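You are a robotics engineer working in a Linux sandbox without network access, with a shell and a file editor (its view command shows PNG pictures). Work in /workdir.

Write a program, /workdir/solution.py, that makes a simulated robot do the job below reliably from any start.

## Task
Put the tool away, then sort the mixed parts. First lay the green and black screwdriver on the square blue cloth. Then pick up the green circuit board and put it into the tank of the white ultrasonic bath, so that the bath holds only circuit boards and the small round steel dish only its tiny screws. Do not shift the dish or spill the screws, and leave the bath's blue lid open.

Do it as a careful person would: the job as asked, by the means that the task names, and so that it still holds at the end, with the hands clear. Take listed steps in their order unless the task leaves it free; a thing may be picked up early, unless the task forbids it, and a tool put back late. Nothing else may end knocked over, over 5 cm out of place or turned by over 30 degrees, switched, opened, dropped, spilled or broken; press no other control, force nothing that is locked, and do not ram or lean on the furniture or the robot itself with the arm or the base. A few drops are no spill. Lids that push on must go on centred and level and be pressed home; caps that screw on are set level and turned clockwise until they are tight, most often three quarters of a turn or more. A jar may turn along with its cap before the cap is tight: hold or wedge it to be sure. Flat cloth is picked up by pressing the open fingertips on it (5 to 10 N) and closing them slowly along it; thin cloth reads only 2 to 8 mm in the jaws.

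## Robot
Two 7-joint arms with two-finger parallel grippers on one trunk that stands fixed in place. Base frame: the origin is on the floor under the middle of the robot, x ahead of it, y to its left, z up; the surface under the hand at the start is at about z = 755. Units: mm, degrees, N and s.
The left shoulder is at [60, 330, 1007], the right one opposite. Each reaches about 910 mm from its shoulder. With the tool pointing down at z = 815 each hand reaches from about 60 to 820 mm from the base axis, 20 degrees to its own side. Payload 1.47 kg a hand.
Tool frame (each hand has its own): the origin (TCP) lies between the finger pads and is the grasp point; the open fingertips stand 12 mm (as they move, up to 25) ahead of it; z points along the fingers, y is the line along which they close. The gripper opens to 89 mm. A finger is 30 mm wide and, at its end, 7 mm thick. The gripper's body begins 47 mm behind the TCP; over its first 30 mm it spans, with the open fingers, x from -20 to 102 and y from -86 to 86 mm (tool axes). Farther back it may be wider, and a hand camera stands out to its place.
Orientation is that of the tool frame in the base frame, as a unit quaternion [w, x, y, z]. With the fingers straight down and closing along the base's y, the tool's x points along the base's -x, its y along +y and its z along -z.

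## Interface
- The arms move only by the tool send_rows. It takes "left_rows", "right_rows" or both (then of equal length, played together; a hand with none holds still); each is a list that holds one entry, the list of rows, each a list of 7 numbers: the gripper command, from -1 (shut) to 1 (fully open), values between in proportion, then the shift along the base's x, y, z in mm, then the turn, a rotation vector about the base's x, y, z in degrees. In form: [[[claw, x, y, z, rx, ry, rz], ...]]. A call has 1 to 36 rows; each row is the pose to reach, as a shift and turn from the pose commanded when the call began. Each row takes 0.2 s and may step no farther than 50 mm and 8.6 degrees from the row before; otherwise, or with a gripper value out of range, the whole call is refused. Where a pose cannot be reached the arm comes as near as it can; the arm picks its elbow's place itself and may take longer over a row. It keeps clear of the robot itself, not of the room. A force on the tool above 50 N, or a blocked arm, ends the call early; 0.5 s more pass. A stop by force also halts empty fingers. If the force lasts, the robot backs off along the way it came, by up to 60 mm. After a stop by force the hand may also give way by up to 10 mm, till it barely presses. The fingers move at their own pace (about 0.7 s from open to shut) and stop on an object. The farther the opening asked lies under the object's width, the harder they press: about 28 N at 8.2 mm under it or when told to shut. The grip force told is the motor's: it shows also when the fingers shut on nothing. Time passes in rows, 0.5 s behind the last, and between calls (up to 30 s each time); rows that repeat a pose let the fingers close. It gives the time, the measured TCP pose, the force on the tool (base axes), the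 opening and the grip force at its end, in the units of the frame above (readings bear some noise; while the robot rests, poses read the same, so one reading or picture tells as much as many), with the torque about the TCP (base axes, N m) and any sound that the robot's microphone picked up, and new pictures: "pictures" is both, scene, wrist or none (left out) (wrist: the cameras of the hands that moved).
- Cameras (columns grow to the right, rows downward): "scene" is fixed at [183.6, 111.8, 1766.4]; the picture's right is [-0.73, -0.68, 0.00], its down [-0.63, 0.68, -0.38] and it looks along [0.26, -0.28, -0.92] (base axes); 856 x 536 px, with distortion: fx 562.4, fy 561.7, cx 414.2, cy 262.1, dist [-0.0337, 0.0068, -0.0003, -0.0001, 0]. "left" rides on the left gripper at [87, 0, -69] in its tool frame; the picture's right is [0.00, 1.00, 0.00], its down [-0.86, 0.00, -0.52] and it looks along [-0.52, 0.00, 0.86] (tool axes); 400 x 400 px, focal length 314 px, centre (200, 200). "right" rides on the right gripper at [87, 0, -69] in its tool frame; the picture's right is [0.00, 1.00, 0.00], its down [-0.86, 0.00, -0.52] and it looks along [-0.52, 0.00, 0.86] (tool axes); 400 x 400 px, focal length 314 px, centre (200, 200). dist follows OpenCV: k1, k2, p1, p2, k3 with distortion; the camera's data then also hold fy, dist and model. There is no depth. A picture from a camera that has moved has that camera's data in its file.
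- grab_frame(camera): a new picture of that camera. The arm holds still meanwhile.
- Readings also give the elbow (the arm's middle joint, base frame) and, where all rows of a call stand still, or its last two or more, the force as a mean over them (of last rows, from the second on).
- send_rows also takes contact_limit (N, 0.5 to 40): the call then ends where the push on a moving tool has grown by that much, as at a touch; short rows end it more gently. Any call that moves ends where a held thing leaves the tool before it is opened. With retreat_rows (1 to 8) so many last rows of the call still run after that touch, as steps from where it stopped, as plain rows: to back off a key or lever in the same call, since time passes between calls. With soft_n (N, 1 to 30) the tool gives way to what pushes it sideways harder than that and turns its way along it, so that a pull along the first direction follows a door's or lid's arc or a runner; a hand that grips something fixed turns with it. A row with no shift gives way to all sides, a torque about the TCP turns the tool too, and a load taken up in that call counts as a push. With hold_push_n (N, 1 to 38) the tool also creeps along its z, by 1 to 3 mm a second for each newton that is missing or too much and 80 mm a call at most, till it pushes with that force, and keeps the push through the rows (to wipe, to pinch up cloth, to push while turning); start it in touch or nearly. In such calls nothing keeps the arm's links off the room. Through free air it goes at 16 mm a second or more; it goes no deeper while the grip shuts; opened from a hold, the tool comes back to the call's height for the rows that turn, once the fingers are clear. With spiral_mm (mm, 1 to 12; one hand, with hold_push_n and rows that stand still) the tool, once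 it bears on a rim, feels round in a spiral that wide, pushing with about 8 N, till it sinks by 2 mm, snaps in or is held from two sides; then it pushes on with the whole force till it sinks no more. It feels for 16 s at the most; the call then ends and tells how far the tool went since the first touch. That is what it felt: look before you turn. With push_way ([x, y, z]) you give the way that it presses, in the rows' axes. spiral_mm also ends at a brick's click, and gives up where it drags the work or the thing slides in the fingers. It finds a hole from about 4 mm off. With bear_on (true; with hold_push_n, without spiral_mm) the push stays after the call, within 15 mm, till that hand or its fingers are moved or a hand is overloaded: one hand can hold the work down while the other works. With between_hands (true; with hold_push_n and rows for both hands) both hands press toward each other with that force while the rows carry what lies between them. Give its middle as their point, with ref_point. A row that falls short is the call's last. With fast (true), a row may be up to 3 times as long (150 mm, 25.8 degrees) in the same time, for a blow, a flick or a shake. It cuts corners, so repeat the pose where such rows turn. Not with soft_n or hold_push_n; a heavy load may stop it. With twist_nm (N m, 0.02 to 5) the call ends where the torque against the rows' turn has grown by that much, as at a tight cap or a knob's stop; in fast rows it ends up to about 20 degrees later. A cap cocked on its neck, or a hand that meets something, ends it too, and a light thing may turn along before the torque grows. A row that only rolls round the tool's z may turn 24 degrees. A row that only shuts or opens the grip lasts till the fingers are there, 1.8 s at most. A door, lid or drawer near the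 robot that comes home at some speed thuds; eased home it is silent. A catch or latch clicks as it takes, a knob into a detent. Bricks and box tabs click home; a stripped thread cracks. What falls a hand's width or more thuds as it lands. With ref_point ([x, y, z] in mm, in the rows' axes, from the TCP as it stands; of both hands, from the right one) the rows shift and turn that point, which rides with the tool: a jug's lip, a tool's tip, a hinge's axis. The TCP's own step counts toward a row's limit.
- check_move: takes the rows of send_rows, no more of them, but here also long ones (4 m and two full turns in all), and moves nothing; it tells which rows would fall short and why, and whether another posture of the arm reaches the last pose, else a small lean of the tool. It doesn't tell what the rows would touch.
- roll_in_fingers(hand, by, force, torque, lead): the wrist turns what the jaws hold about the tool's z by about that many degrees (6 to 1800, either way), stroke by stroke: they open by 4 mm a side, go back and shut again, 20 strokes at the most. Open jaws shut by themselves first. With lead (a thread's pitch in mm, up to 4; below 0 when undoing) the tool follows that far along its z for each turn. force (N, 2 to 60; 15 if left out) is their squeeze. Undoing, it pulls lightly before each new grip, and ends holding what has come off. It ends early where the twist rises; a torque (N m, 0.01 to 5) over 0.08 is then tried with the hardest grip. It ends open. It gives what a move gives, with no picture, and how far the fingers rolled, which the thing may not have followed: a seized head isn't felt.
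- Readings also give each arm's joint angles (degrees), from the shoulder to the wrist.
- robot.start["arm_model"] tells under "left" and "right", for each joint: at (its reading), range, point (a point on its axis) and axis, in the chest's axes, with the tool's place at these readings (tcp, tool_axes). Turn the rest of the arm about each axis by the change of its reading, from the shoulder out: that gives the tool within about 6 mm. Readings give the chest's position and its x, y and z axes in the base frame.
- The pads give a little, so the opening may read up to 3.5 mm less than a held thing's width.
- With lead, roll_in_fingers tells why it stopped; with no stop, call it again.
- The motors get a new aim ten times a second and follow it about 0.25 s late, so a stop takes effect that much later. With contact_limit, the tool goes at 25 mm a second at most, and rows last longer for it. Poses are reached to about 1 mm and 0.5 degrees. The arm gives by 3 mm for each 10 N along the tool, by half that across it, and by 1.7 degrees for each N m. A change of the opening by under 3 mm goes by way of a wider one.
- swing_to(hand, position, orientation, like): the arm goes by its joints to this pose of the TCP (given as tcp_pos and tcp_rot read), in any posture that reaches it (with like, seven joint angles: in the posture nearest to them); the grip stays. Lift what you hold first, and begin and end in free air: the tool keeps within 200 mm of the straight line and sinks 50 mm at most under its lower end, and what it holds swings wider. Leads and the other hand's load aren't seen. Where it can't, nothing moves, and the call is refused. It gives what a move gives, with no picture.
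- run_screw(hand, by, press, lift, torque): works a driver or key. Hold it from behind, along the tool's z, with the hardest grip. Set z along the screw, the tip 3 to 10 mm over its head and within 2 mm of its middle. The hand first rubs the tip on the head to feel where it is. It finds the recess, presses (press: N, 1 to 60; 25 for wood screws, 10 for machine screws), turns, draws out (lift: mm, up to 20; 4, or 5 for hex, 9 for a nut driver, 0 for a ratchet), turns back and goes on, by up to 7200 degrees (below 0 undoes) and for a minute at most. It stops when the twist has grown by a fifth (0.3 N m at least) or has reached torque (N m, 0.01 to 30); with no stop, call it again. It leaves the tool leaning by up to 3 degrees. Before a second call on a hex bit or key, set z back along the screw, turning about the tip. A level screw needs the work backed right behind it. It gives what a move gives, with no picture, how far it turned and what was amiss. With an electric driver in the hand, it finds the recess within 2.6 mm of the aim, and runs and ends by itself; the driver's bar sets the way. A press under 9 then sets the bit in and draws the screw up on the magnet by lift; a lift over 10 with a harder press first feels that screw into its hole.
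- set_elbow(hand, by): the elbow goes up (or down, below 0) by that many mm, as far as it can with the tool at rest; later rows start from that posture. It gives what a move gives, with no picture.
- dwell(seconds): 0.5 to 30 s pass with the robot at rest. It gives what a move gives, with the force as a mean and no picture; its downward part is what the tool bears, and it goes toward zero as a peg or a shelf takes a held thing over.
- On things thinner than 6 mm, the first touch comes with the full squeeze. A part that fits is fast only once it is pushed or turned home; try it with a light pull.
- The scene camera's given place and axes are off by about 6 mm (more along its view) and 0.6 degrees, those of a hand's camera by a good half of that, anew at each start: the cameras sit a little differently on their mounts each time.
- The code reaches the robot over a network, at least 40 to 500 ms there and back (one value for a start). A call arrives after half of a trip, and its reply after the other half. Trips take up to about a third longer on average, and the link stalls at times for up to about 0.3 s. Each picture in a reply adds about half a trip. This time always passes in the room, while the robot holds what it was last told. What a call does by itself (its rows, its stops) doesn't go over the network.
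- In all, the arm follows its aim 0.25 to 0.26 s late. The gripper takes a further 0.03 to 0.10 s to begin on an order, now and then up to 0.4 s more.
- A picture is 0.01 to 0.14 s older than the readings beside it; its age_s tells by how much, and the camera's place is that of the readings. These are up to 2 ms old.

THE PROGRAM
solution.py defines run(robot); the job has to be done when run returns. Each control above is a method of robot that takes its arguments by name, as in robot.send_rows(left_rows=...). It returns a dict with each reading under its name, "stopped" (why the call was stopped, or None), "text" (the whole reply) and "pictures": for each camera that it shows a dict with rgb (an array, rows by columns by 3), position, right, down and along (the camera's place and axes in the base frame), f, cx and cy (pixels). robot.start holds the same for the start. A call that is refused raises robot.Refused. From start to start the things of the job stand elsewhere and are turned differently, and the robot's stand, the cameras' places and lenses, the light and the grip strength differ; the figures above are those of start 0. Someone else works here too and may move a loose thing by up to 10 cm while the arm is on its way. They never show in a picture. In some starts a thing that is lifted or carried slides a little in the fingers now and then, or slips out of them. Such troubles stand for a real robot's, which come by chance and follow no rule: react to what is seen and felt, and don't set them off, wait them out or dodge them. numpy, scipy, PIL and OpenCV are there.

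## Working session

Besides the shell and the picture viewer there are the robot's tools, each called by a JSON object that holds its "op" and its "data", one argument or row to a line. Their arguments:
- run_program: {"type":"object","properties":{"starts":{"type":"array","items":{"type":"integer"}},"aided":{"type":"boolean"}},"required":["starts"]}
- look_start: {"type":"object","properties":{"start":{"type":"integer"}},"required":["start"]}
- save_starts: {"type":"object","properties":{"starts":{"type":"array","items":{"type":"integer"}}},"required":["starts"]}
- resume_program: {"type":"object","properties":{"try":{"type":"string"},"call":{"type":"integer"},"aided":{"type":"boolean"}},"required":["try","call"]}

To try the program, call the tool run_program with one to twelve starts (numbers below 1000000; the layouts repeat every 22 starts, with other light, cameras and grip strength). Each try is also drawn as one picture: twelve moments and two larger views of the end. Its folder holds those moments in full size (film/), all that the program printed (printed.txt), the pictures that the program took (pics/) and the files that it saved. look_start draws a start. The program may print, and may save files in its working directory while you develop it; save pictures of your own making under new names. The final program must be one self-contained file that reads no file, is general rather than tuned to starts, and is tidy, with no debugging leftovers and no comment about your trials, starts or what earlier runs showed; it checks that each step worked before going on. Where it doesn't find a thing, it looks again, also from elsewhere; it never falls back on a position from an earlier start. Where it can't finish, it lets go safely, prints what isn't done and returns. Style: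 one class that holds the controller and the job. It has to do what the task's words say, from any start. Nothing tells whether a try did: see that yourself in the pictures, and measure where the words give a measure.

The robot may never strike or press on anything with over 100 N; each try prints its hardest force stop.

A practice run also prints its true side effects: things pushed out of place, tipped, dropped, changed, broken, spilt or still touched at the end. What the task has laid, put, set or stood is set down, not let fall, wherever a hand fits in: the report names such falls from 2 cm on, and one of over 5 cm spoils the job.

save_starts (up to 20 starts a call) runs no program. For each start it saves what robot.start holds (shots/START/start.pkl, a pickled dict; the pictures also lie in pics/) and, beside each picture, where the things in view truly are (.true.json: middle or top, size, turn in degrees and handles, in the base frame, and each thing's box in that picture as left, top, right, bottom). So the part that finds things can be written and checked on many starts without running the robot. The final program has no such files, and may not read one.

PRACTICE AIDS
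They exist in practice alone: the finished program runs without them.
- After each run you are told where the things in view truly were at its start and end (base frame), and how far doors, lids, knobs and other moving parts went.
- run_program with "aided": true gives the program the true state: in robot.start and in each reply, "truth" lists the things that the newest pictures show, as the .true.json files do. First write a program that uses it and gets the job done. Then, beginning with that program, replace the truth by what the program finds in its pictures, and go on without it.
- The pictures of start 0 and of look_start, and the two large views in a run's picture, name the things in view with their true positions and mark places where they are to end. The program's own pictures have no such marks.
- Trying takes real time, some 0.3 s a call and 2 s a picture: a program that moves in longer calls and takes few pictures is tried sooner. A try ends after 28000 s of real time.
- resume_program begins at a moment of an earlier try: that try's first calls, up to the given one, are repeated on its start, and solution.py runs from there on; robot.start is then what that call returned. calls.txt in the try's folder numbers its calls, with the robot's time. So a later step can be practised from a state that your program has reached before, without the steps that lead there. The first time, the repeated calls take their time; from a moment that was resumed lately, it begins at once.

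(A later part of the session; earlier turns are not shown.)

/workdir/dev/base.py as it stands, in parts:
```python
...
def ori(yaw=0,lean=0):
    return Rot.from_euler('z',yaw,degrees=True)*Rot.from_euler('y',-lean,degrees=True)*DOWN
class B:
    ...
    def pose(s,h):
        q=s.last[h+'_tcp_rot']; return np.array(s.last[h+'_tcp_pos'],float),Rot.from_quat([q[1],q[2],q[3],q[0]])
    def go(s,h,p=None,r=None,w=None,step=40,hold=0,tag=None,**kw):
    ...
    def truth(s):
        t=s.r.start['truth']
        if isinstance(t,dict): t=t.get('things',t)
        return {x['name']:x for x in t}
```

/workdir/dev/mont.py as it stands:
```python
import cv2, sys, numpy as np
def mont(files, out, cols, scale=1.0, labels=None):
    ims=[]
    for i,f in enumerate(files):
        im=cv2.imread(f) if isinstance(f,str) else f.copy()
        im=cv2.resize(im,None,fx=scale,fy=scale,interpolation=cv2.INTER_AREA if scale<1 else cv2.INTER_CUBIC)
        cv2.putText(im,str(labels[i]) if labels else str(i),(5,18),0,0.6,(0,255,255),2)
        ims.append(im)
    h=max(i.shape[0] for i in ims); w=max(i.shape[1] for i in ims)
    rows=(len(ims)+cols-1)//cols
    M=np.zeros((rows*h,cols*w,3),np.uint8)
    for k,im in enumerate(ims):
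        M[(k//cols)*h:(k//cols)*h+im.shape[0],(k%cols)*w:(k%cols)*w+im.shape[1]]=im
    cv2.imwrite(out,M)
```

View /workdir/dev/m1.png

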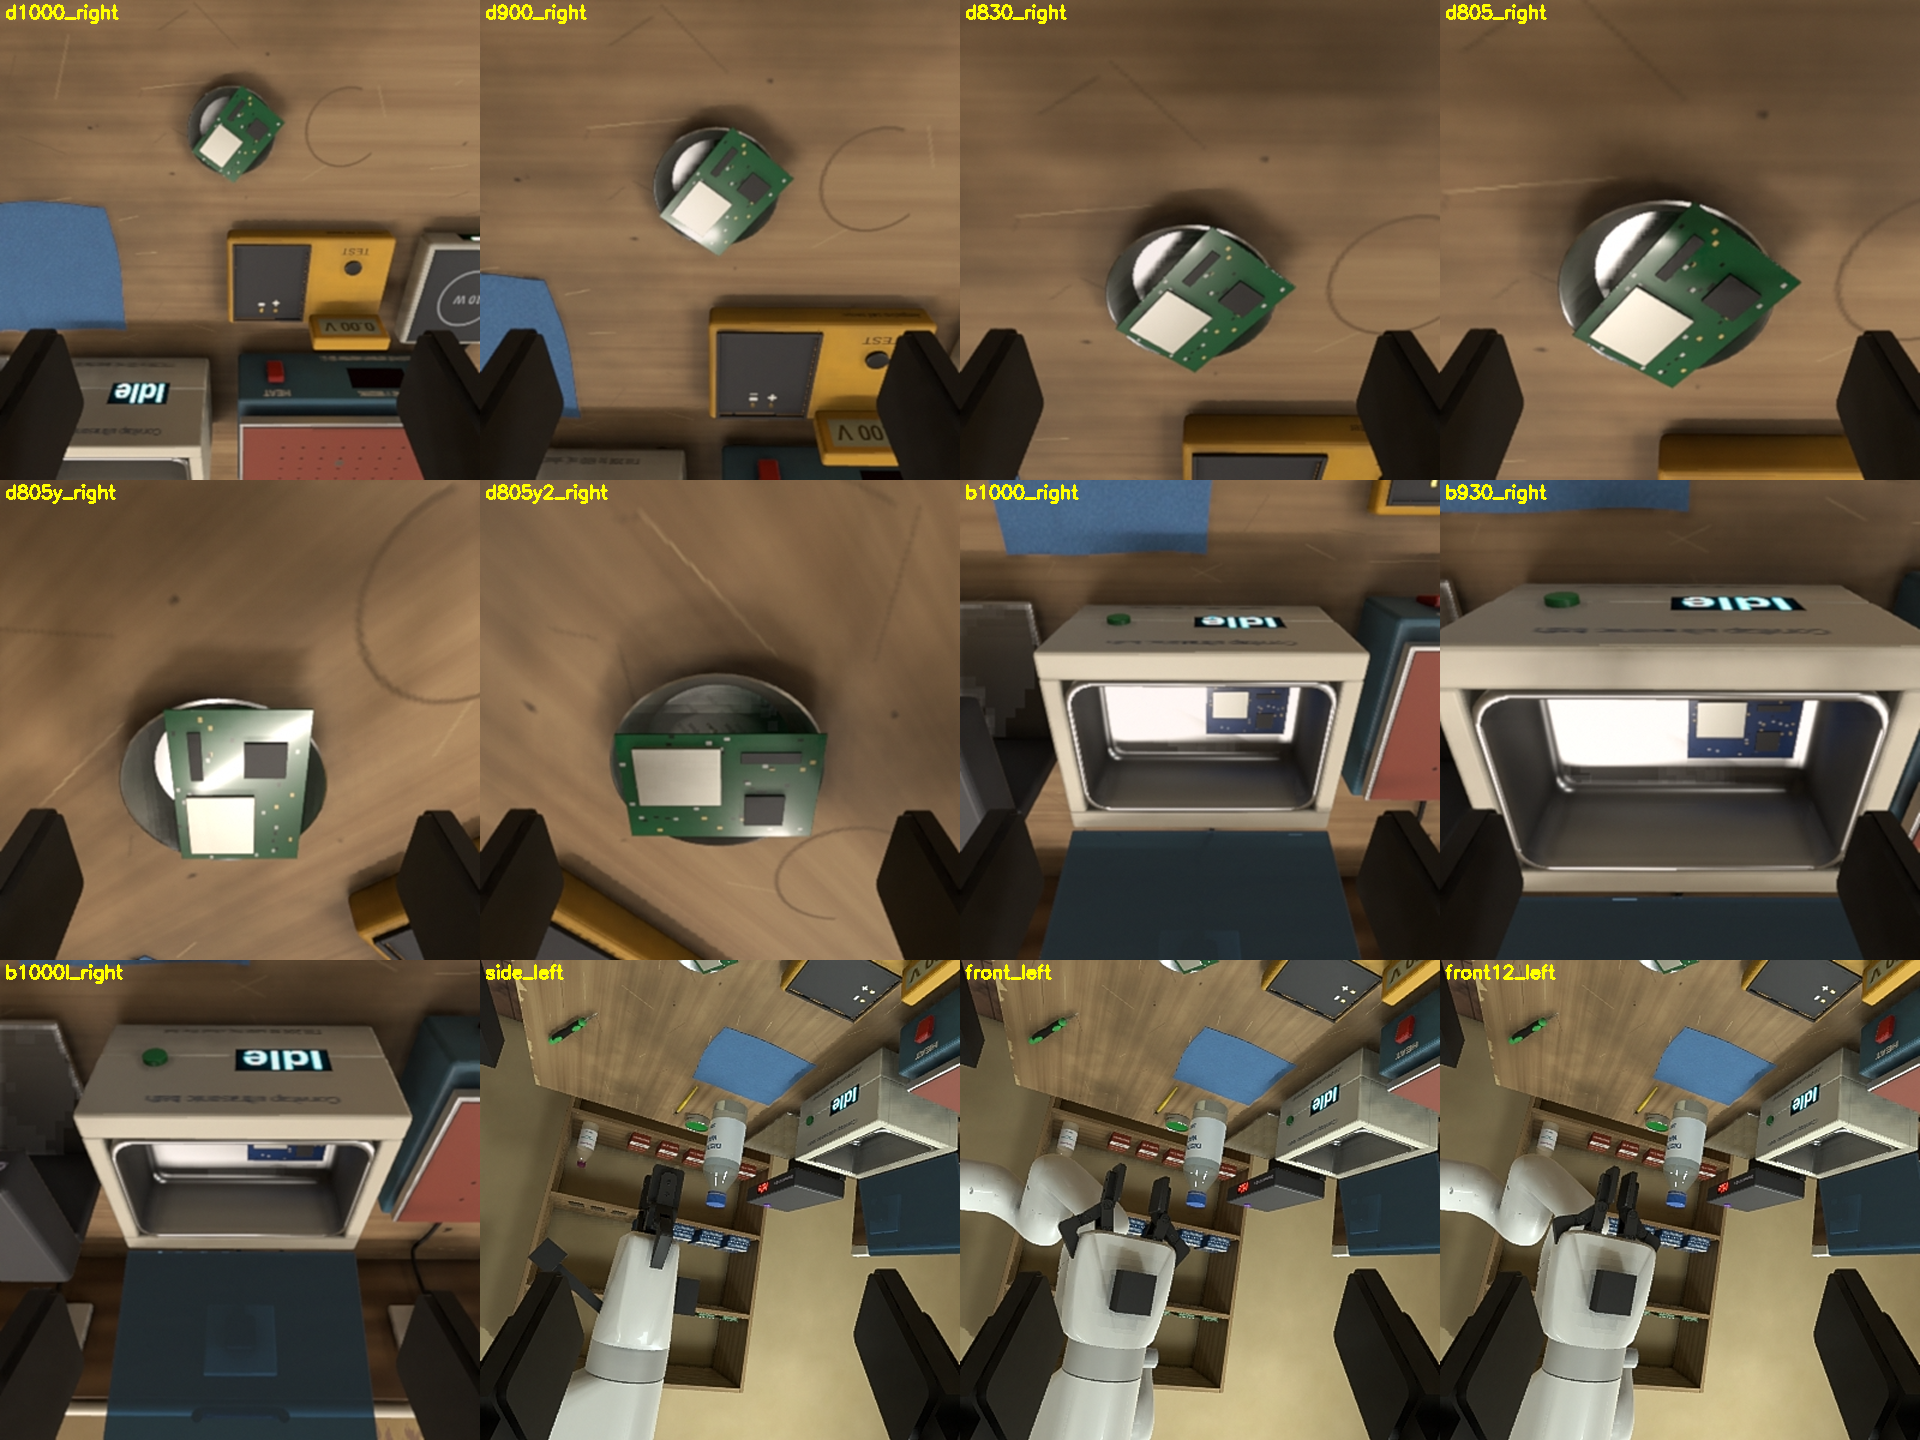

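```bash
cd /workdir; cat > dev/geo.py <<'E'
import numpy as np, cv2, pickle
def project(pic,P):
    d=np.asarray(P,float)-pic['position']
    z=d@pic['along']; x=d@pic['right']/z; y=d@pic['down']/z
    if 'dist' in pic:
        k1,k2,p1,p2,k3=pic['dist']; r2=x*x+y*y; f=1+k1*r2+k2*r2*r2+k3*r2**3
        x,y=x*f+2*p1*x*y+p2*(r2+2*x*x),y*f+p1*(r2+2*y*y)+2*p2*x*y
    return np.stack([pic['f']*x+pic['cx'],pic.get('fy',pic['f'])*y+pic['cy']],-1)
def plane(pic,o,u,v,hu,hv,res,grid=10):
    o,u,v=map(lambda a:np.array(a,float),(o,u,v))
    a=np.arange(-hu,hu+1e-6,res); b=np.arange(-hv,hv+1e-6,res)
    P=o+a[None,:,None]*u+b[:,None,None]*v
    uv=(project(pic,P)-0.5).astype(np.float32)
    im=cv2.remap(np.ascontiguousarray(pic['rgb'][:,:,::-1]),uv[...,0],uv[...,1],cv2.INTER_CUBIC)
    if grid:
        ov=im.copy()
        for g in np.arange(-300,301,grid):
            c=(0,0,255) if g==0 else ((0,255,255) if g%50==0 else (255,255,0))
            x=int(round((g+hu)/res)); y=int(round((g+hv)/res))
            cv2.line(ov,(x,0),(x,im.shape[0]),c,1); cv2.line(ov,(0,y),(im.shape[1],y),c,1)
        im=cv2.addWeighted(ov,0.3,im,0.7,0)
    return im
def L(f): return pickle.load(open(f,'rb'))
E
python3 - <<'E'
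import sys; sys.path.insert(0,'dev')
from geo import *; from mont import *
from scipy.spatial.transform import Rotation as Rot
R='runs/003_start0/'
a=plane(L(R+'x_b930.pkl')['pictures']['right'],(750,-90,865),(0,-1,0),(-1,0,0),110,80,0.3)
b=plane(L(R+'x_b1000.pkl')['pictures']['right'],(750,-90,810),(0,-1,0),(-1,0,0),110,80,0.3)
d=L(R+'x_side.pkl'); q=d['right_tcp_rot']; M=Rot.from_quat([*q[1:],q[0]]).as_matrix()
c=plane(d['pictures']['left'],d['right_tcp_pos']-50*M[:,2],M[:,0],M[:,2],110,80,0.3)
d=L(R+'x_front56.pkl'); q=d['right_tcp_rot']; M=Rot.from_quat([*q[1:],q[0]]).as_matrix()
e=plane(d['pictures']['left'],d['right_tcp_pos']-50*M[:,2],M[:,1],M[:,2],110,80,0.3)
f=plane(L(R+'x_d805y.pkl')['pictures']['right'],(430,30,771.5),(0,-1,0),(-1,0,0),55,40,0.15)
g=plane(L(R+'x_d805y2.pkl')['pictures']['right'],(430,30,771.5),(0,-1,0),(-1,0,0),55,40,0.15)
for k in (c,e): k[:]=(255*(k/255.)**0.6).astype(np.uint8)
mont([a,b,c,e,f,g],'dev/m1.png',2)
E
```

```text
(no output)
```

View /workdir/dev/m1.png

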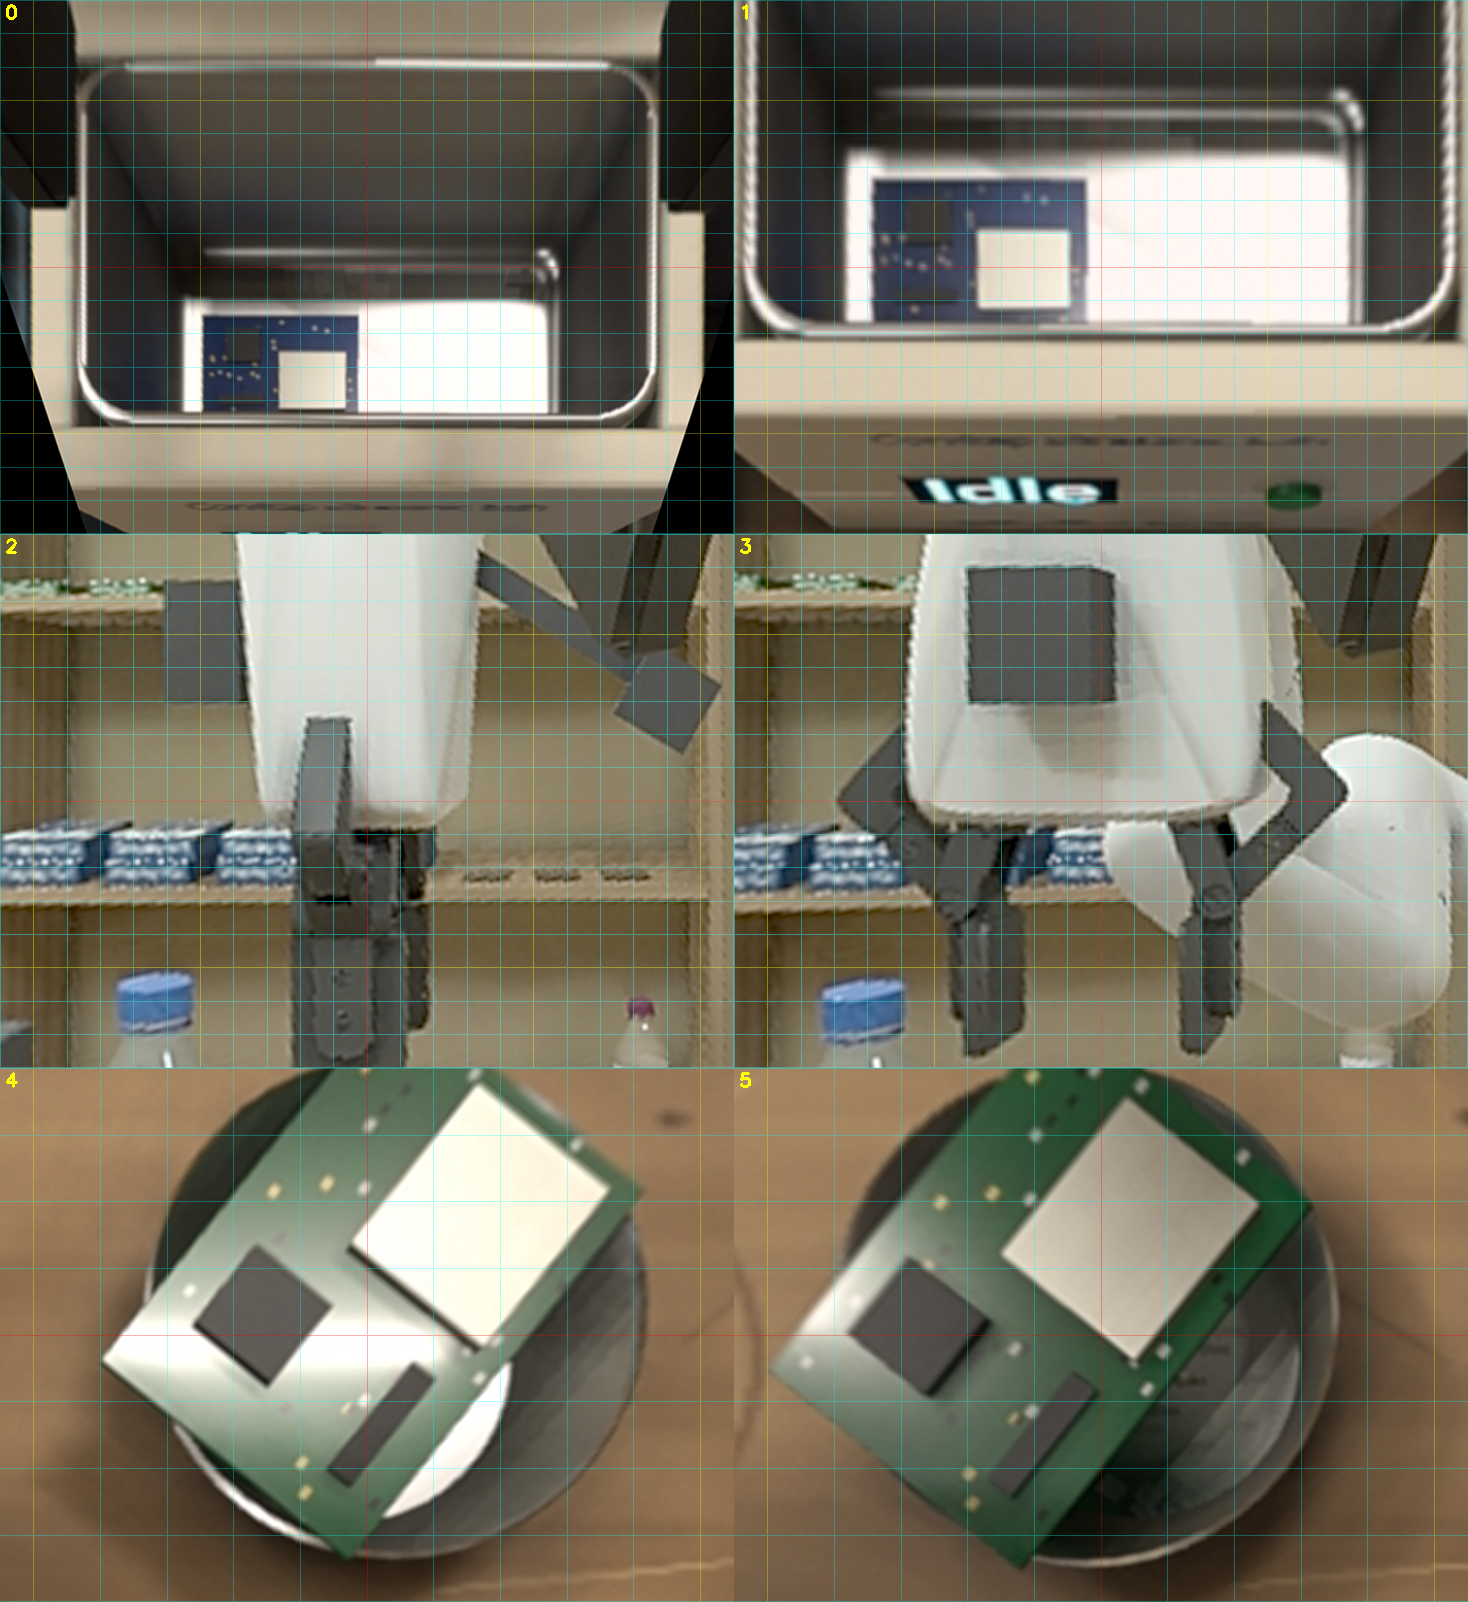

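```bash
cd /workdir; cat >> dev/base.py <<'E'
    def exact(s,h,p,r=None,tol=0.3,n=4,**kw):
        p=np.array(p,float)
        s.go(h,p,r,hold=2,**kw)
        for i in range(n):
            e=p-s.pose(h)[0]
            if np.abs(e).max()<tol: break
            s.go(h,s.cmd[h][0]+e,hold=2)
    def show(s,*names):
        t=s.last.get('truth') or []
        if isinstance(t,dict): t=t.get('things',t)
        for x in t:
            if any(n in x['name'] for n in names): print('   TRUTH',{k:v for k,v in x.items() if k!='box'})
def tip(w): return float(np.interp(w,[0,11.6,20,29.5,41.5,47.6,55.7,69.5,89],[24.4,25.0,25.2,24.8,23.9,23.2,21.7,18.4,12.2]))
E
cat dev/base.py > solution.py; cat >> solution.py <<'E'
def run(robot):
    b=B(robot); T=b.truth()
    bd=np.array(T['green circuit board']['centre']); ba=np.array(T['ultrasonic bath']['centre'])
    sd=T['green precision screwdriver']; cl=np.array(T['blue cleaning cloth']['centre'])
    b.go('left',[330,450,1100])
    y=(sd['yaw']+150)%180-150
    c=np.array(sd['centre']); u=np.array([np.cos(np.radians(sd['yaw'])),np.sin(np.radians(sd['yaw'])),0])
    g=c-16*u
    b.go('right',[g[0],g[1],1000],ori(0),hold=1,pictures='wrist',tag='s1')
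    b.go('right',[g[0],g[1],900],ori(y-70),hold=1,pictures='wrist',tag='s2')
    b.go('right',[g[0],g[1],820],ori(y),w=50,hold=1,pictures='wrist',tag='s3')
    b.show('screwdriver')
    b.exact('right',[g[0],g[1],795],w=36)
    b.go('right',b.cmd['right'][0]-[0,0,25],step=2,contact_limit=3)
    b.go('right',b.cmd['right'][0]+[0,0,2.0],hold=1)
    b.go('right',w=0,hold=1,pictures='wrist',tag='s4')
    b.go('right',b.cmd['right'][0]+[0,0,40],step=15,pictures='wrist',tag='s5')
    b.show('screwdriver')
    u2=Rot.from_euler('z',-45-y,degrees=True).apply(u)
    p=cl-16*u2
    b.go('right',[p[0],p[1],810],ori(-45),step=25,hold=1,pictures='wrist',tag='s6')
    b.show('screwdriver')
    b.go('right',[p[0],p[1],775],step=2,contact_limit=2)
    b.go('right',w=30,hold=1,pictures='wrist',tag='s7')
    b.show('screwdriver','cloth')
    b.go('right',[p[0],p[1],880],step=20,pictures='wrist',tag='s8')
    b.show('screwdriver','cloth')
    b.go('right',[bd[0],bd[1],900],ori(-39),w=89,hold=1,pictures='wrist',tag='d1')
    b.exact('right',[bd[0],bd[1],805],ori(-39),w=52)
    b.exact('right',[bd[0],bd[1],770.4+tip(42)],step=3)
    b.go('right',hold=1,pictures='wrist',tag='d2')
    b.go('right',w=36,hold=3,pictures='wrist',tag='d3')
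    b.show('green circuit','dish')
    b.go('right',b.cmd['right'][0]+[0,0,30],step=4,pictures='both',tag='d4')
    b.show('green circuit','dish')
    b.go('right',[ba[0]-150,ba[1]+50,930],ori(0,0),step=20,pictures='wrist',tag='d5')
    for lean in (20,22,24,26,28):
        p0,r0=b.cmd['right']; rv=(ori(0,lean)*r0.inv()).as_rotvec(degrees=True)
        rows=[[b.g['right'],*map(float,np.array([ba[0]+5-24*np.sin(np.radians(lean)),ba[1]-24,z])-p0),*map(float,rv)] for z in (910,870,835)]
        print(lean,robot.check_move(right_rows=[rows]))
    lean=26; x=ba[0]+9-24*np.sin(np.radians(lean))
    b.go('right',[x-30,ba[1]-24,915],ori(0,lean),step=20,hold=1,pictures='both',tag='b1')
    print(b.last['text'])
    b.go('right',[x-15,ba[1]-24,880],step=10,hold=1,contact_limit=3,pictures='wrist',tag='b2')
    b.go('right',[x,ba[1]-24,850],step=5,hold=1,contact_limit=3,pictures='wrist',tag='b3')
    b.show('circuit')
    b.go('right',[x,ba[1]-24,825],step=1.5,contact_limit=2,pictures='wrist',tag='b4')
    b.show('circuit')
    b.go('right',[x,ba[1]-24,825],step=1,contact_limit=12,pictures='both',tag='b5')
    print(b.last['text'])
    b.show('circuit')
    b.go('right',w=47,hold=2,pictures='wrist',tag='b6')
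    b.show('circuit')
    b.go('right',[x-35,ba[1]-24,920],step=8,contact_limit=5,pictures='wrist',tag='b7')
    b.show('circuit')
    b.go('right',[x-60,ba[1]-24,1000],w=89,pictures='wrist',tag='b8')
E
```

```text
(no output)
```

{"op": "run_program", "data": {
  "starts": [2],
  "aided": true
}}

```text
start 2: the program ran to its end; ended at 81 s after 45 calls; force stops 0; side effects: none; picture: runs/004_start2/film.png
truly, at the start (base frame, mm): green precision screwdriver middle [437.0, -138.0, 761.0], turned 18.0 degrees; blue cleaning cloth middle [622.0, -57.0, 756.0]; green circuit board middle [482.0, 135.0, 772.0], turned 141.0 degrees; ultrasonic bath middle [800.0, 10.0, 810.0], turned -90.0 degrees; blue bottle cap middle [645.0, -185.0, 938.0], turned -90.0 degrees; steel screw dish middle [480.0, 130.0, 763.0], turned 90.0 degrees; test button middle [600.0, 240.0, 775.0], slid to -0.0 (shut 0.0, open 2.0); battery tester middle [620.0, 200.0, 782.0], turned -90.0 degrees; distilled water bottle middle [645.0, -185.0, 849.0], turned -90.0 degrees; yellow mask brush middle [563.0, -219.0, 758.0], turned -92.0 degrees; wireless charging pad middle [630.0, 350.0, 770.0], turned -90.0 degrees; heat switch middle [722.0, 174.0, 790.0], turned to -12.0 degrees (shut -12.0, open 12.0); solder mask tin middle [610.0, -280.0, 764.0], turned -90.0 degrees
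truly, at the end (base frame, mm): green precision screwdriver middle [403.0, -72.0, 761.0], turned -43.0 degrees; blue cleaning cloth middle [617.0, -62.0, 756.0]; green circuit board middle [482.0, 134.0, 772.0], turned 141.0 degrees; ultrasonic bath middle [800.0, 10.0, 810.0], turned -90.0 degrees; bath lid middle [885.0, 10.0, 934.0], turned to 105.0 degrees (shut 0.0, open 105.0); bath start button middle [732.0, -45.0, 809.0], slid to -0.0 (shut 0.0, open 2.0); blue bottle cap middle [645.0, -185.0, 938.0], turned -90.0 degrees; blue circuit board middle [800.0, 48.0, 810.0], turned 89.0 degrees; distilled water bottle middle [645.0, -185.0, 849.0], turned -90.0 degrees; uv curing lamp middle [800.0, -220.0, 825.0], turned -90.0 degrees; heat switch middle [722.0, 174.0, 790.0], turned to -12.0 degrees (shut -12.0, open 12.0); screen warming plate middle [800.0, 240.0, 798.0], turned -90.0 degrees; ultrasonic bath plug middle [1054.0, 10.0, 870.0], turned -90.0 degrees; battery tester middle [620.0, 200.0, 782.0], turned -90.0 degrees; yellow mask brush middle [563.0, -219.0, 758.0], turned -92.0 degrees; test button middle [600.0, 240.0, 775.0], slid to -0.0 (shut 0.0, open 2.0)
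truly, parts that move: test button slides from 0 (shut) to 2 (open) mm: -0 at the start, -0 to -0 on the way, -0 at the end; heat switch turns from -12 (shut) to 12 (open) degrees: -12 at the start, -12 to -12 on the way, -12 at the end; press lid turns from 0 (shut) to 110 (open) degrees: -4 at the start, -4 to -4 on the way, -4 at the end; bath start button slides from 0 (shut) to 2 (open) mm: -0 at the start, -0 to -0 on the way, -0 at the end; uv start button slides from 0 (shut) to 2 (open) mm: -0 at the start, -0 to -0 on the way, -0 at the end; top bench pedestal drawer slides from 0 (shut) to 455 (open) mm: 0 at the start, 0 to 0 on the way, 0 at the end; bath lid turns from 0 (shut) to 105 (open) degrees: 105 at the start, 105 to 105 on the way, 105 at the end
d in row 13 (right hand): the force on the tool changed by as much as was asked; the commanded pose now lies on the row's line, as far along as the tool got
time_s: 75.2
left_tcp_pos: [328.7, 448.4, 1099.0]
left_tcp_rot: [0.0, 0.0, 1.0, 0.0]
left_contact_force: [-0.8, -0.2, 0.1]
left_ft_torque: [-0.03, -0.02, 0.02]
left_width: 88.7
left_finger_force: 0.0
left_joint angles: [44.5, -53.8, -38.0, 124.2, -30.4, 101.2, -166.7]
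left_elbow: [-67.4, 503.0, 1211.9]
right_tcp_pos: [796.3, -13.9, 837.5]
right_tcp_rot: [0.228, 0.005, 0.974, 0.0]
right_contact_force: [0.4, 0.6, 2.6]
right_ft_torque: [-0.02, -0.02, -0.02]
right_width: 35.5
right_finger_force: 0.1
right_joint angles: [30.2, 64.3, -10.0, 48.5, -4.4, 44.1, -149.2]
right_elbow: [311.9, -193.7, 1086.8]
right joints allow a turn about the tool's z of: [340.0, -30.0]
chest position: [0.1, -0.0, 1007.0]
chest axes: [[1.0, 0.0, 0.0001], [0.0, 1.0, 0.0], [-0.0001, 0.0, 1.0]]
stopped in row 13 (right hand): the force on the tool changed by as much as was asked; the commanded pose now lies on the row's line, as far along as the tool got
   TRUTH {'name': 'green circuit board', 'centre': [482.0, 134.0, 772.0], 'size': [62.0, 42.0, 3.0], 'yaw': 141.0, 'tilt': 0, 'foot_top_z': [770.0, 773.0]}
   TRUTH {'name': 'blue circuit board', 'centre': [800.0, 45.0, 810.0], 'size': [62.0, 42.0, 3.0], 'yaw': 90.0, 'tilt': 0, 'foot_top_z': [809.0, 812.0]}
right t=77.0 [794.2 -12.3 837.5] err [-2.1  1.6  0. ] rot 0.43 w 45.7 ff 0.0 F [2.5, 3.4, 1.2] stop None
   TRUTH {'name': 'green circuit board', 'centre': [482.0, 134.0, 772.0], 'size': [62.0, 42.0, 3.0], 'yaw': 141.0, 'tilt': 0, 'foot_top_z': [770.0, 773.0]}
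   TRUTH {'name': 'blue circuit board', 'centre': [800.0, 48.0, 810.0], 'size': [62.0, 42.0, 3.0], 'yaw': 89.0, 'tilt': 0, 'foot_top_z': [809.0, 812.0]}
right t=78.3 [792.7 -12.9 838.5] err [ 29.2   1.1 -81.5] rot 0.63 w 47.0 ff 0.2 F [-0.6, 0.4, 2.9] stop stopped in row 2 (right hand): the force on the tool changed by as much as was asked; the commanded pose now lies on the row's line, as far along as the tool got
   TRUTH {'name': 'green circuit board', 'centre': [482.0, 134.0, 772.0], 'size': [62.0, 42.0, 3.0], 'yaw': 141.0, 'tilt': 0, 'foot_top_z': [770.0, 773.0]}
   TRUTH {'name': 'blue circuit board', 'centre': [800.0, 48.0, 810.0], 'size': [62.0, 42.0, 3.0], 'yaw': 89.0, 'tilt': 0, 'foot_top_z': [809.0, 812.0]}
right t=80.3 [738.3 -13.2 997.2] err [-0.2  0.8 -2.8] rot 0.49 w 87.9 ff 0.1 F [-0.8, 0.1, -0.1] stop None
```

```bash
cd /workdir; cat > dev/pp.sh <<'E'
grep -v -E '^(left_|right_|chest|time_s|left joints|stopped in)' $1/printed.txt | sed -e 's/the force on the tool changed.*/TOUCH/' -e "s/'size': \[[^]]*\], //" -e "s/'name': //" | cut -c1-${2:-200}
E
bash dev/pp.sh runs/004_start2 330 | head -78;  python3 -c "
import sys; sys.path.insert(0,'dev')
from mont import *
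S=['s1','s2','s3','s4','s5','s7','s8','d1','d2','d3','d4','b1']
mont([f'runs/004_start2/x_{s}_right.png' for s in S],'dev/m1.png',4,1.0,S)
"
```

```text
left t=2.1 [ 328.3  448.9 1098.5] err [-1.7 -1.1 -1.5] rot 0.23 w 88.7 ff 0.2 F [0.6, -0.1, 0.2] stop None
right t=3.7 [ 421.7 -144.6  998.1] err [-0.1 -1.7 -1.9] rot 0.00 w 88.8 ff 0.2 F [-0.6, 0.7, 0.5] stop None
right t=6.2 [ 422.2 -143.9  899.7] err [ 0.4 -1.  -0.3] rot 0.28 w 88.8 ff 0.0 F [0.2, -0.4, -0.8] stop None
right t=9.1 [ 421.4 -144.   820.3] err [-0.4 -1.1  0.3] rot 0.13 w 50.2 ff 0.0 F [-0.4, -0.2, -0.2] stop None
   TRUTH {'green precision screwdriver', 'centre': [410.0, -98.0, 761.0], 'yaw': -43.0, 'tilt': 108, 'foot_top_z': [753.0, 769.0]}
right t=10.6 [ 421.7 -142.6  794.8] err [-0.1  0.3 -0.2] rot 0.20 w 36.0 ff 0.1 F [-0.1, 0.2, 0.3] stop None
right t=12.0 [ 421.4 -143.5  795.1] err [-0.5 -0.2 -0.1] rot 0.20 w 36.0 ff 0.1 F [-0.4, -0.6, 0.9] stop None
right t=13.3 [ 421.9 -142.8  796. ] err [-0.3 -0.1  0.9] rot 0.20 w 36.0 ff 0.0 F [-0.1, 0.1, 1.4] stop None
right t=14.7 [ 421.3 -143.6  794.7] err [-0.8 -0.7  0.6] rot 0.20 w 36.0 ff 0.1 F [1.0, 0.3, 0.2] stop None
right t=16.0 [ 422.  -142.6  794.8] err [-0.6 -0.4  0.4] rot 0.20 w 36.0 ff 0.1 F [0.1, -0.6, 0.3] stop None
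right t=18.8 [ 422.4 -142.   779.4] err [-0.2  0.2 10. ] rot 0.13 w 36.0 ff 0.0 F [0.2, 0.6, 0.3] stop stopped in row 10 (right hand): TOUCH
right t=19.9 [ 423.  -141.3  781.6] err [0.6 0.7 0.2] rot 0.11 w 36.0 ff 0.0 F [-0.4, 0.8, -0.2] stop None
right t=21.3 [ 423.  -141.4  781.6] err [0.6 0.6 0.2] rot 0.11 w 0.0 ff 22.6 F [0.4, 0.7, -0.4] stop None
right t=22.8 [ 424.3 -144.1  820.9] err [ 1.9 -2.1 -0.5] rot 0.11 w 0.0 ff 22.9 F [-0.7, -0.1, 0.0] stop None
   TRUTH {'green precision screwdriver', 'centre': [403.0, -72.0, 761.0], 'yaw': -43.0, 'tilt': 20, 'foot_top_z': [753.0, 769.0]}
right t=25.7 [611.3 -45.4 810. ] err [0.6 0.3 0. ] rot 0.16 w 0.0 ff 22.8 F [0.2, 0.7, -0.4] stop None
   TRUTH {'green precision screwdriver', 'centre': [403.0, -72.0, 761.0], 'yaw': -43.0, 'tilt': 20, 'foot_top_z': [753.0, 769.0]}
right t=30.1 [610.8 -44.9 780.8] err [0.1 0.8 5.8] rot 0.24 w 0.0 ff 22.4 F [-0.6, 0.8, 2.0] stop stopped in row 17 (right hand): TOUCH
right t=31.5 [610.4 -45.3 781.3] err [-0.4 -0.4  0.5] rot 0.00 w 29.9 ff 0.0 F [0.8, 0.5, 1.8] stop None
   TRUTH {'green precision screwdriver', 'centre': [403.0, -72.0, 761.0], 'yaw': -43.0, 'tilt': 20, 'foot_top_z': [753.0, 769.0]}
   TRUTH {'blue cleaning cloth', 'centre': [617.0, -62.0, 756.0], 'corners': [[545.0, 11.0, 756.0], [546.0, -136.0, 756.0], [694.0, -137.0, 757.0], [691.0, 10.0, 756.0]], 'top_z': 760.0}
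right t=33.4 [611.2 -47.6 880.5] err [ 0.5 -1.9  0.5] rot 0.25 w 29.9 ff 0.0 F [-0.3, -0.5, 0.8] stop None
   TRUTH {'green precision screwdriver', 'centre': [403.0, -72.0, 761.0], 'yaw': -43.0, 'tilt': 20, 'foot_top_z': [753.0, 769.0]}
   TRUTH {'blue cleaning cloth', 'centre': [617.0, -62.0, 756.0], 'corners': [[544.0, 11.0, 756.0], [546.0, -137.0, 756.0], [693.0, -137.0, 757.0], [691.0, 10.0, 756.0]], 'top_z': 760.0}
right t=35.7 [483.6 133.2 899.4] err [ 1.6 -1.8 -0.6] rot 0.51 w 88.6 ff 0.0 F [0.3, 0.2, -0.7] stop None
right t=37.7 [481.8 134.9 806. ] err [-0.2 -0.1  1. ] rot 0.39 w 51.4 ff 0.1 F [-0.1, 0.1, -0.5] stop None
right t=39.0 [482.7 135.7 804.7] err [0.5 0.6 0.7] rot 0.47 w 51.4 ff 0.0 F [-0.2, -0.1, 0.6] stop None
right t=40.4 [481.6 134.8 804.9] err [0.1 0.4 0.6] rot 0.47 w 51.4 ff 0.1 F [0.2, 0.3, 0.0] stop None
right t=41.7 [481.6 134.8 804.8] err [-0.3  0.2  0.4] rot 0.47 w 51.4 ff 0.1 F [0.0, 0.7, -0.2] stop None
right t=43.1 [481.6 134.8 804.8] err [-0.7  0.   0.2] rot 0.47 w 51.4 ff 0.1 F [-0.5, -0.4, -0.8] stop None
right t=45.1 [481.5 134.6 793.6] err [-0.5 -0.4 -0.6] rot 0.47 w 51.4 ff 0.0 F [0.2, 0.7, -0.6] stop None
right t=46.5 [482.2 135.5 794.6] err [-0.3  0.1 -0.3] rot 0.47 w 51.4 ff 0.0 F [-0.6, 1.0, 0.0] stop None
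right t=47.9 [482.3 133.6 794.6] err [ 0.  -1.3  0.1] rot 0.47 w 51.4 ff 0.0 F [0.3, -0.5, -0.2] stop None
right t=49.3 [482.7 136.1 794.8] err [ 0.7 -0.2  0.6] rot 0.47 w 51.4 ff 0.0 F [0.9, -0.9, 0.8] stop None
right t=50.6 [482.1 135.5 793.4] err [ 0.8  0.3 -0.2] rot 0.47 w 51.4 ff 0.0 F [0.3, 0.2, 1.6] stop None
right t=51.8 [482.1 135.4 793.4] err [ 0.8  0.2 -0.2] rot 0.47 w 51.4 ff 0.0 F [0.4, 1.2, -0.5] stop None
right t=53.6 [482.6 136.  795.8] err [1.3 0.8 2.2] rot 0.32 w 35.5 ff 0.8 F [0.8, -0.1, 3.0] stop None
   TRUTH {'green circuit board', 'centre': [483.0, 136.0, 772.0], 'yaw': 141.0, 'tilt': 0, 'foot_top_z': [770.0, 773.0]}
   TRUTH {'steel screw dish', 'centre': [479.0, 129.0, 763.0], 'yaw': 90.0, 'tilt': 0, 'foot_top_z': [755.0, 771.0]}
right t=56.1 [481.7 134.5 824.7] err [ 0.4 -0.7  1.1] rot 0.41 w 35.5 ff 0.1 F [0.4, 0.1, 0.5] stop None
   TRUTH {'green circuit board', 'centre': [482.0, 134.0, 772.0], 'yaw': 141.0, 'tilt': 0, 'foot_top_z': [770.0, 773.0]}
   TRUTH {'steel screw dish', 'centre': [478.0, 128.0, 763.0], 'yaw': 90.0, 'tilt': 0, 'foot_top_z': [755.0, 770.0]}
right t=59.4 [645.8  58.7 927.6] err [-4.2 -1.3 -2.4] rot 0.60 w 35.5 ff 0.0 F [-0.3, -0.7, -0.6] stop None
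20 {'stopped': None, 'text': 'right hand would fall short: row 1 (row 1: the arm is stretched; short by 72.0 mm and 8.0 degrees; another posture of the arm reaches the last pose)', 'right hand would fall short': 'row 1 (row 1: the arm is stretched; short by 72.0 mm and 8.0 degrees; another posture of the arm reaches the last pos
22 {'stopped': None, 'text': 'every row is in reach', 'every row is in reach': '', 'truth': [{'blue cleaning cloth', 'centre': [617.0, -62.0, 756.0], 'corners': [[544.0, 11.0, 756.0], [546.0, -137.0, 756.0], [693.0, -137.0, 757.0], [691.0, 10.0, 756.0]], 'top_z': 760.0}, {'name': 'green circuit board', 'centre': [482.0, 134.0, 7
24 {'stopped': None, 'text': 'every row is in reach', 'every row is in reach': '', 'truth': [{'blue cleaning cloth', 'centre': [617.0, -62.0, 756.0], 'corners': [[544.0, 11.0, 756.0], [546.0, -137.0, 756.0], [693.0, -137.0, 757.0], [691.0, 10.0, 756.0]], 'top_z': 760.0}, {'name': 'green circuit board', 'centre': [482.0, 134.0, 7
26 {'stopped': None, 'text': 'every row is in reach', 'every row is in reach': '', 'truth': [{'blue cleaning cloth', 'centre': [617.0, -62.0, 756.0], 'corners': [[544.0, 11.0, 756.0], [546.0, -137.0, 756.0], [693.0, -137.0, 757.0], [691.0, 10.0, 756.0]], 'top_z': 760.0}, {'name': 'green circuit board', 'centre': [482.0, 134.0, 7
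28 {'stopped': None, 'text': 'every row is in reach', 'every row is in reach': '', 'truth': [{'blue cleaning cloth', 'centre': [617.0, -62.0, 756.0], 'corners': [[544.0, 11.0, 756.0], [546.0, -137.0, 756.0], [693.0, -137.0, 757.0], [691.0, 10.0, 756.0]], 'top_z': 760.0}, {'name': 'green circuit board', 'centre': [482.0, 134.0, 7
right t=63.6 [765.7 -15.9 912.6] err [-2.8 -1.9 -2.4] rot 0.49 w 35.5 ff 0.1 F [1.4, 0.0, 0.6] stop None
right joints allow a turn about the tool's z of: [350.0, -30.0]
right t=66.3 [780.2 -14.6 878.3] err [-3.3 -0.6 -1.7] rot 0.49 w 35.5 ff 0.0 F [1.1, 0.7, 0.0] stop None
right t=68.8 [794.9 -16.4 848.1] err [-3.6 -2.4 -1.9] rot 0.49 w 35.5 ff 0.1 F [1.0, 0.1, 0.0] stop None
   TRUTH {'green circuit board', 'centre': [482.0, 134.0, 772.0], 'yaw': 141.0, 'tilt': 0, 'foot_top_z': [770.0, 773.0]}
   TRUTH {'blue circuit board', 'centre': [800.0, 45.0, 810.0], 'yaw': 90.0, 'tilt': 0, 'foot_top_z': [809.0, 812.0]}
right t=71.7 [795.5 -13.9 837.9] err [-3.   0.1 12.9] rot 0.49 w 35.5 ff 0.0 F [0.8, -1.0, 1.2] stop stopped in row 10 (right hand): TOUCH
   TRUTH {'green circuit board', 'centre': [482.0, 134.0, 772.0], 'yaw': 141.0, 'tilt': 0, 'foot_top_z': [770.0, 773.0]}
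   TRUTH {'blue circuit board', 'centre': [800.0, 45.0, 810.0], 'yaw': 90.0, 'tilt': 0, 'foot_top_z': [809.0, 812.0]}
right t=75.2 [796.3 -13.9 837.5] err [-2.2  0.1 12.5] rot 0.28 w 35.5 ff 0.1 F [0.4, 0.6, 2.6] stop stopped in row 13 (right hand): TOUCH
right joints allow a turn about the tool's z of: [340.0, -30.0]
   TRUTH {'green circuit board', 'centre': [482.0, 134.0, 772.0], 'yaw': 141.0, 'tilt': 0, 'foot_top_z': [770.0, 773.0]}
   TRUTH {'blue circuit board', 'centre': [800.0, 45.0, 810.0], 'yaw': 90.0, 'tilt': 0, 'foot_top_z': [809.0, 812.0]}
right t=77.0 [794.2 -12.3 837.5] err [-2.1  1.6  0. ] rot 0.43 w 45.7 ff 0.0 F [2.5, 3.4, 1.2] stop None
   TRUTH {'green circuit board', 'centre': [482.0, 134.0, 772.0], 'yaw': 141.0, 'tilt': 0, 'foot_top_z': [770.0, 773.0]}
   TRUTH {'blue circuit board', 'centre': [800.0, 48.0, 810.0], 'yaw': 89.0, 'tilt': 0, 'foot_top_z': [809.0, 812.0]}
right t=78.3 [792.7 -12.9 838.5] err [ 29.2   1.1 -81.5] rot 0.63 w 47.0 ff 0.2 F [-0.6, 0.4, 2.9] stop stopped in row 2 (right hand): TOUCH
   TRUTH {'green circuit board', 'centre': [482.0, 134.0, 772.0], 'yaw': 141.0, 'tilt': 0, 'foot_top_z': [770.0, 773.0]}
   TRUTH {'blue circuit board', 'centre': [800.0, 48.0, 810.0], 'yaw': 89.0, 'tilt': 0, 'foot_top_z': [809.0, 812.0]}
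right t=80.3 [738.3 -13.2 997.2] err [-0.2  0.8 -2.8] rot 0.49 w 87.9 ff 0.1 F [-0.8, 0.1, -0.1] stop None
```

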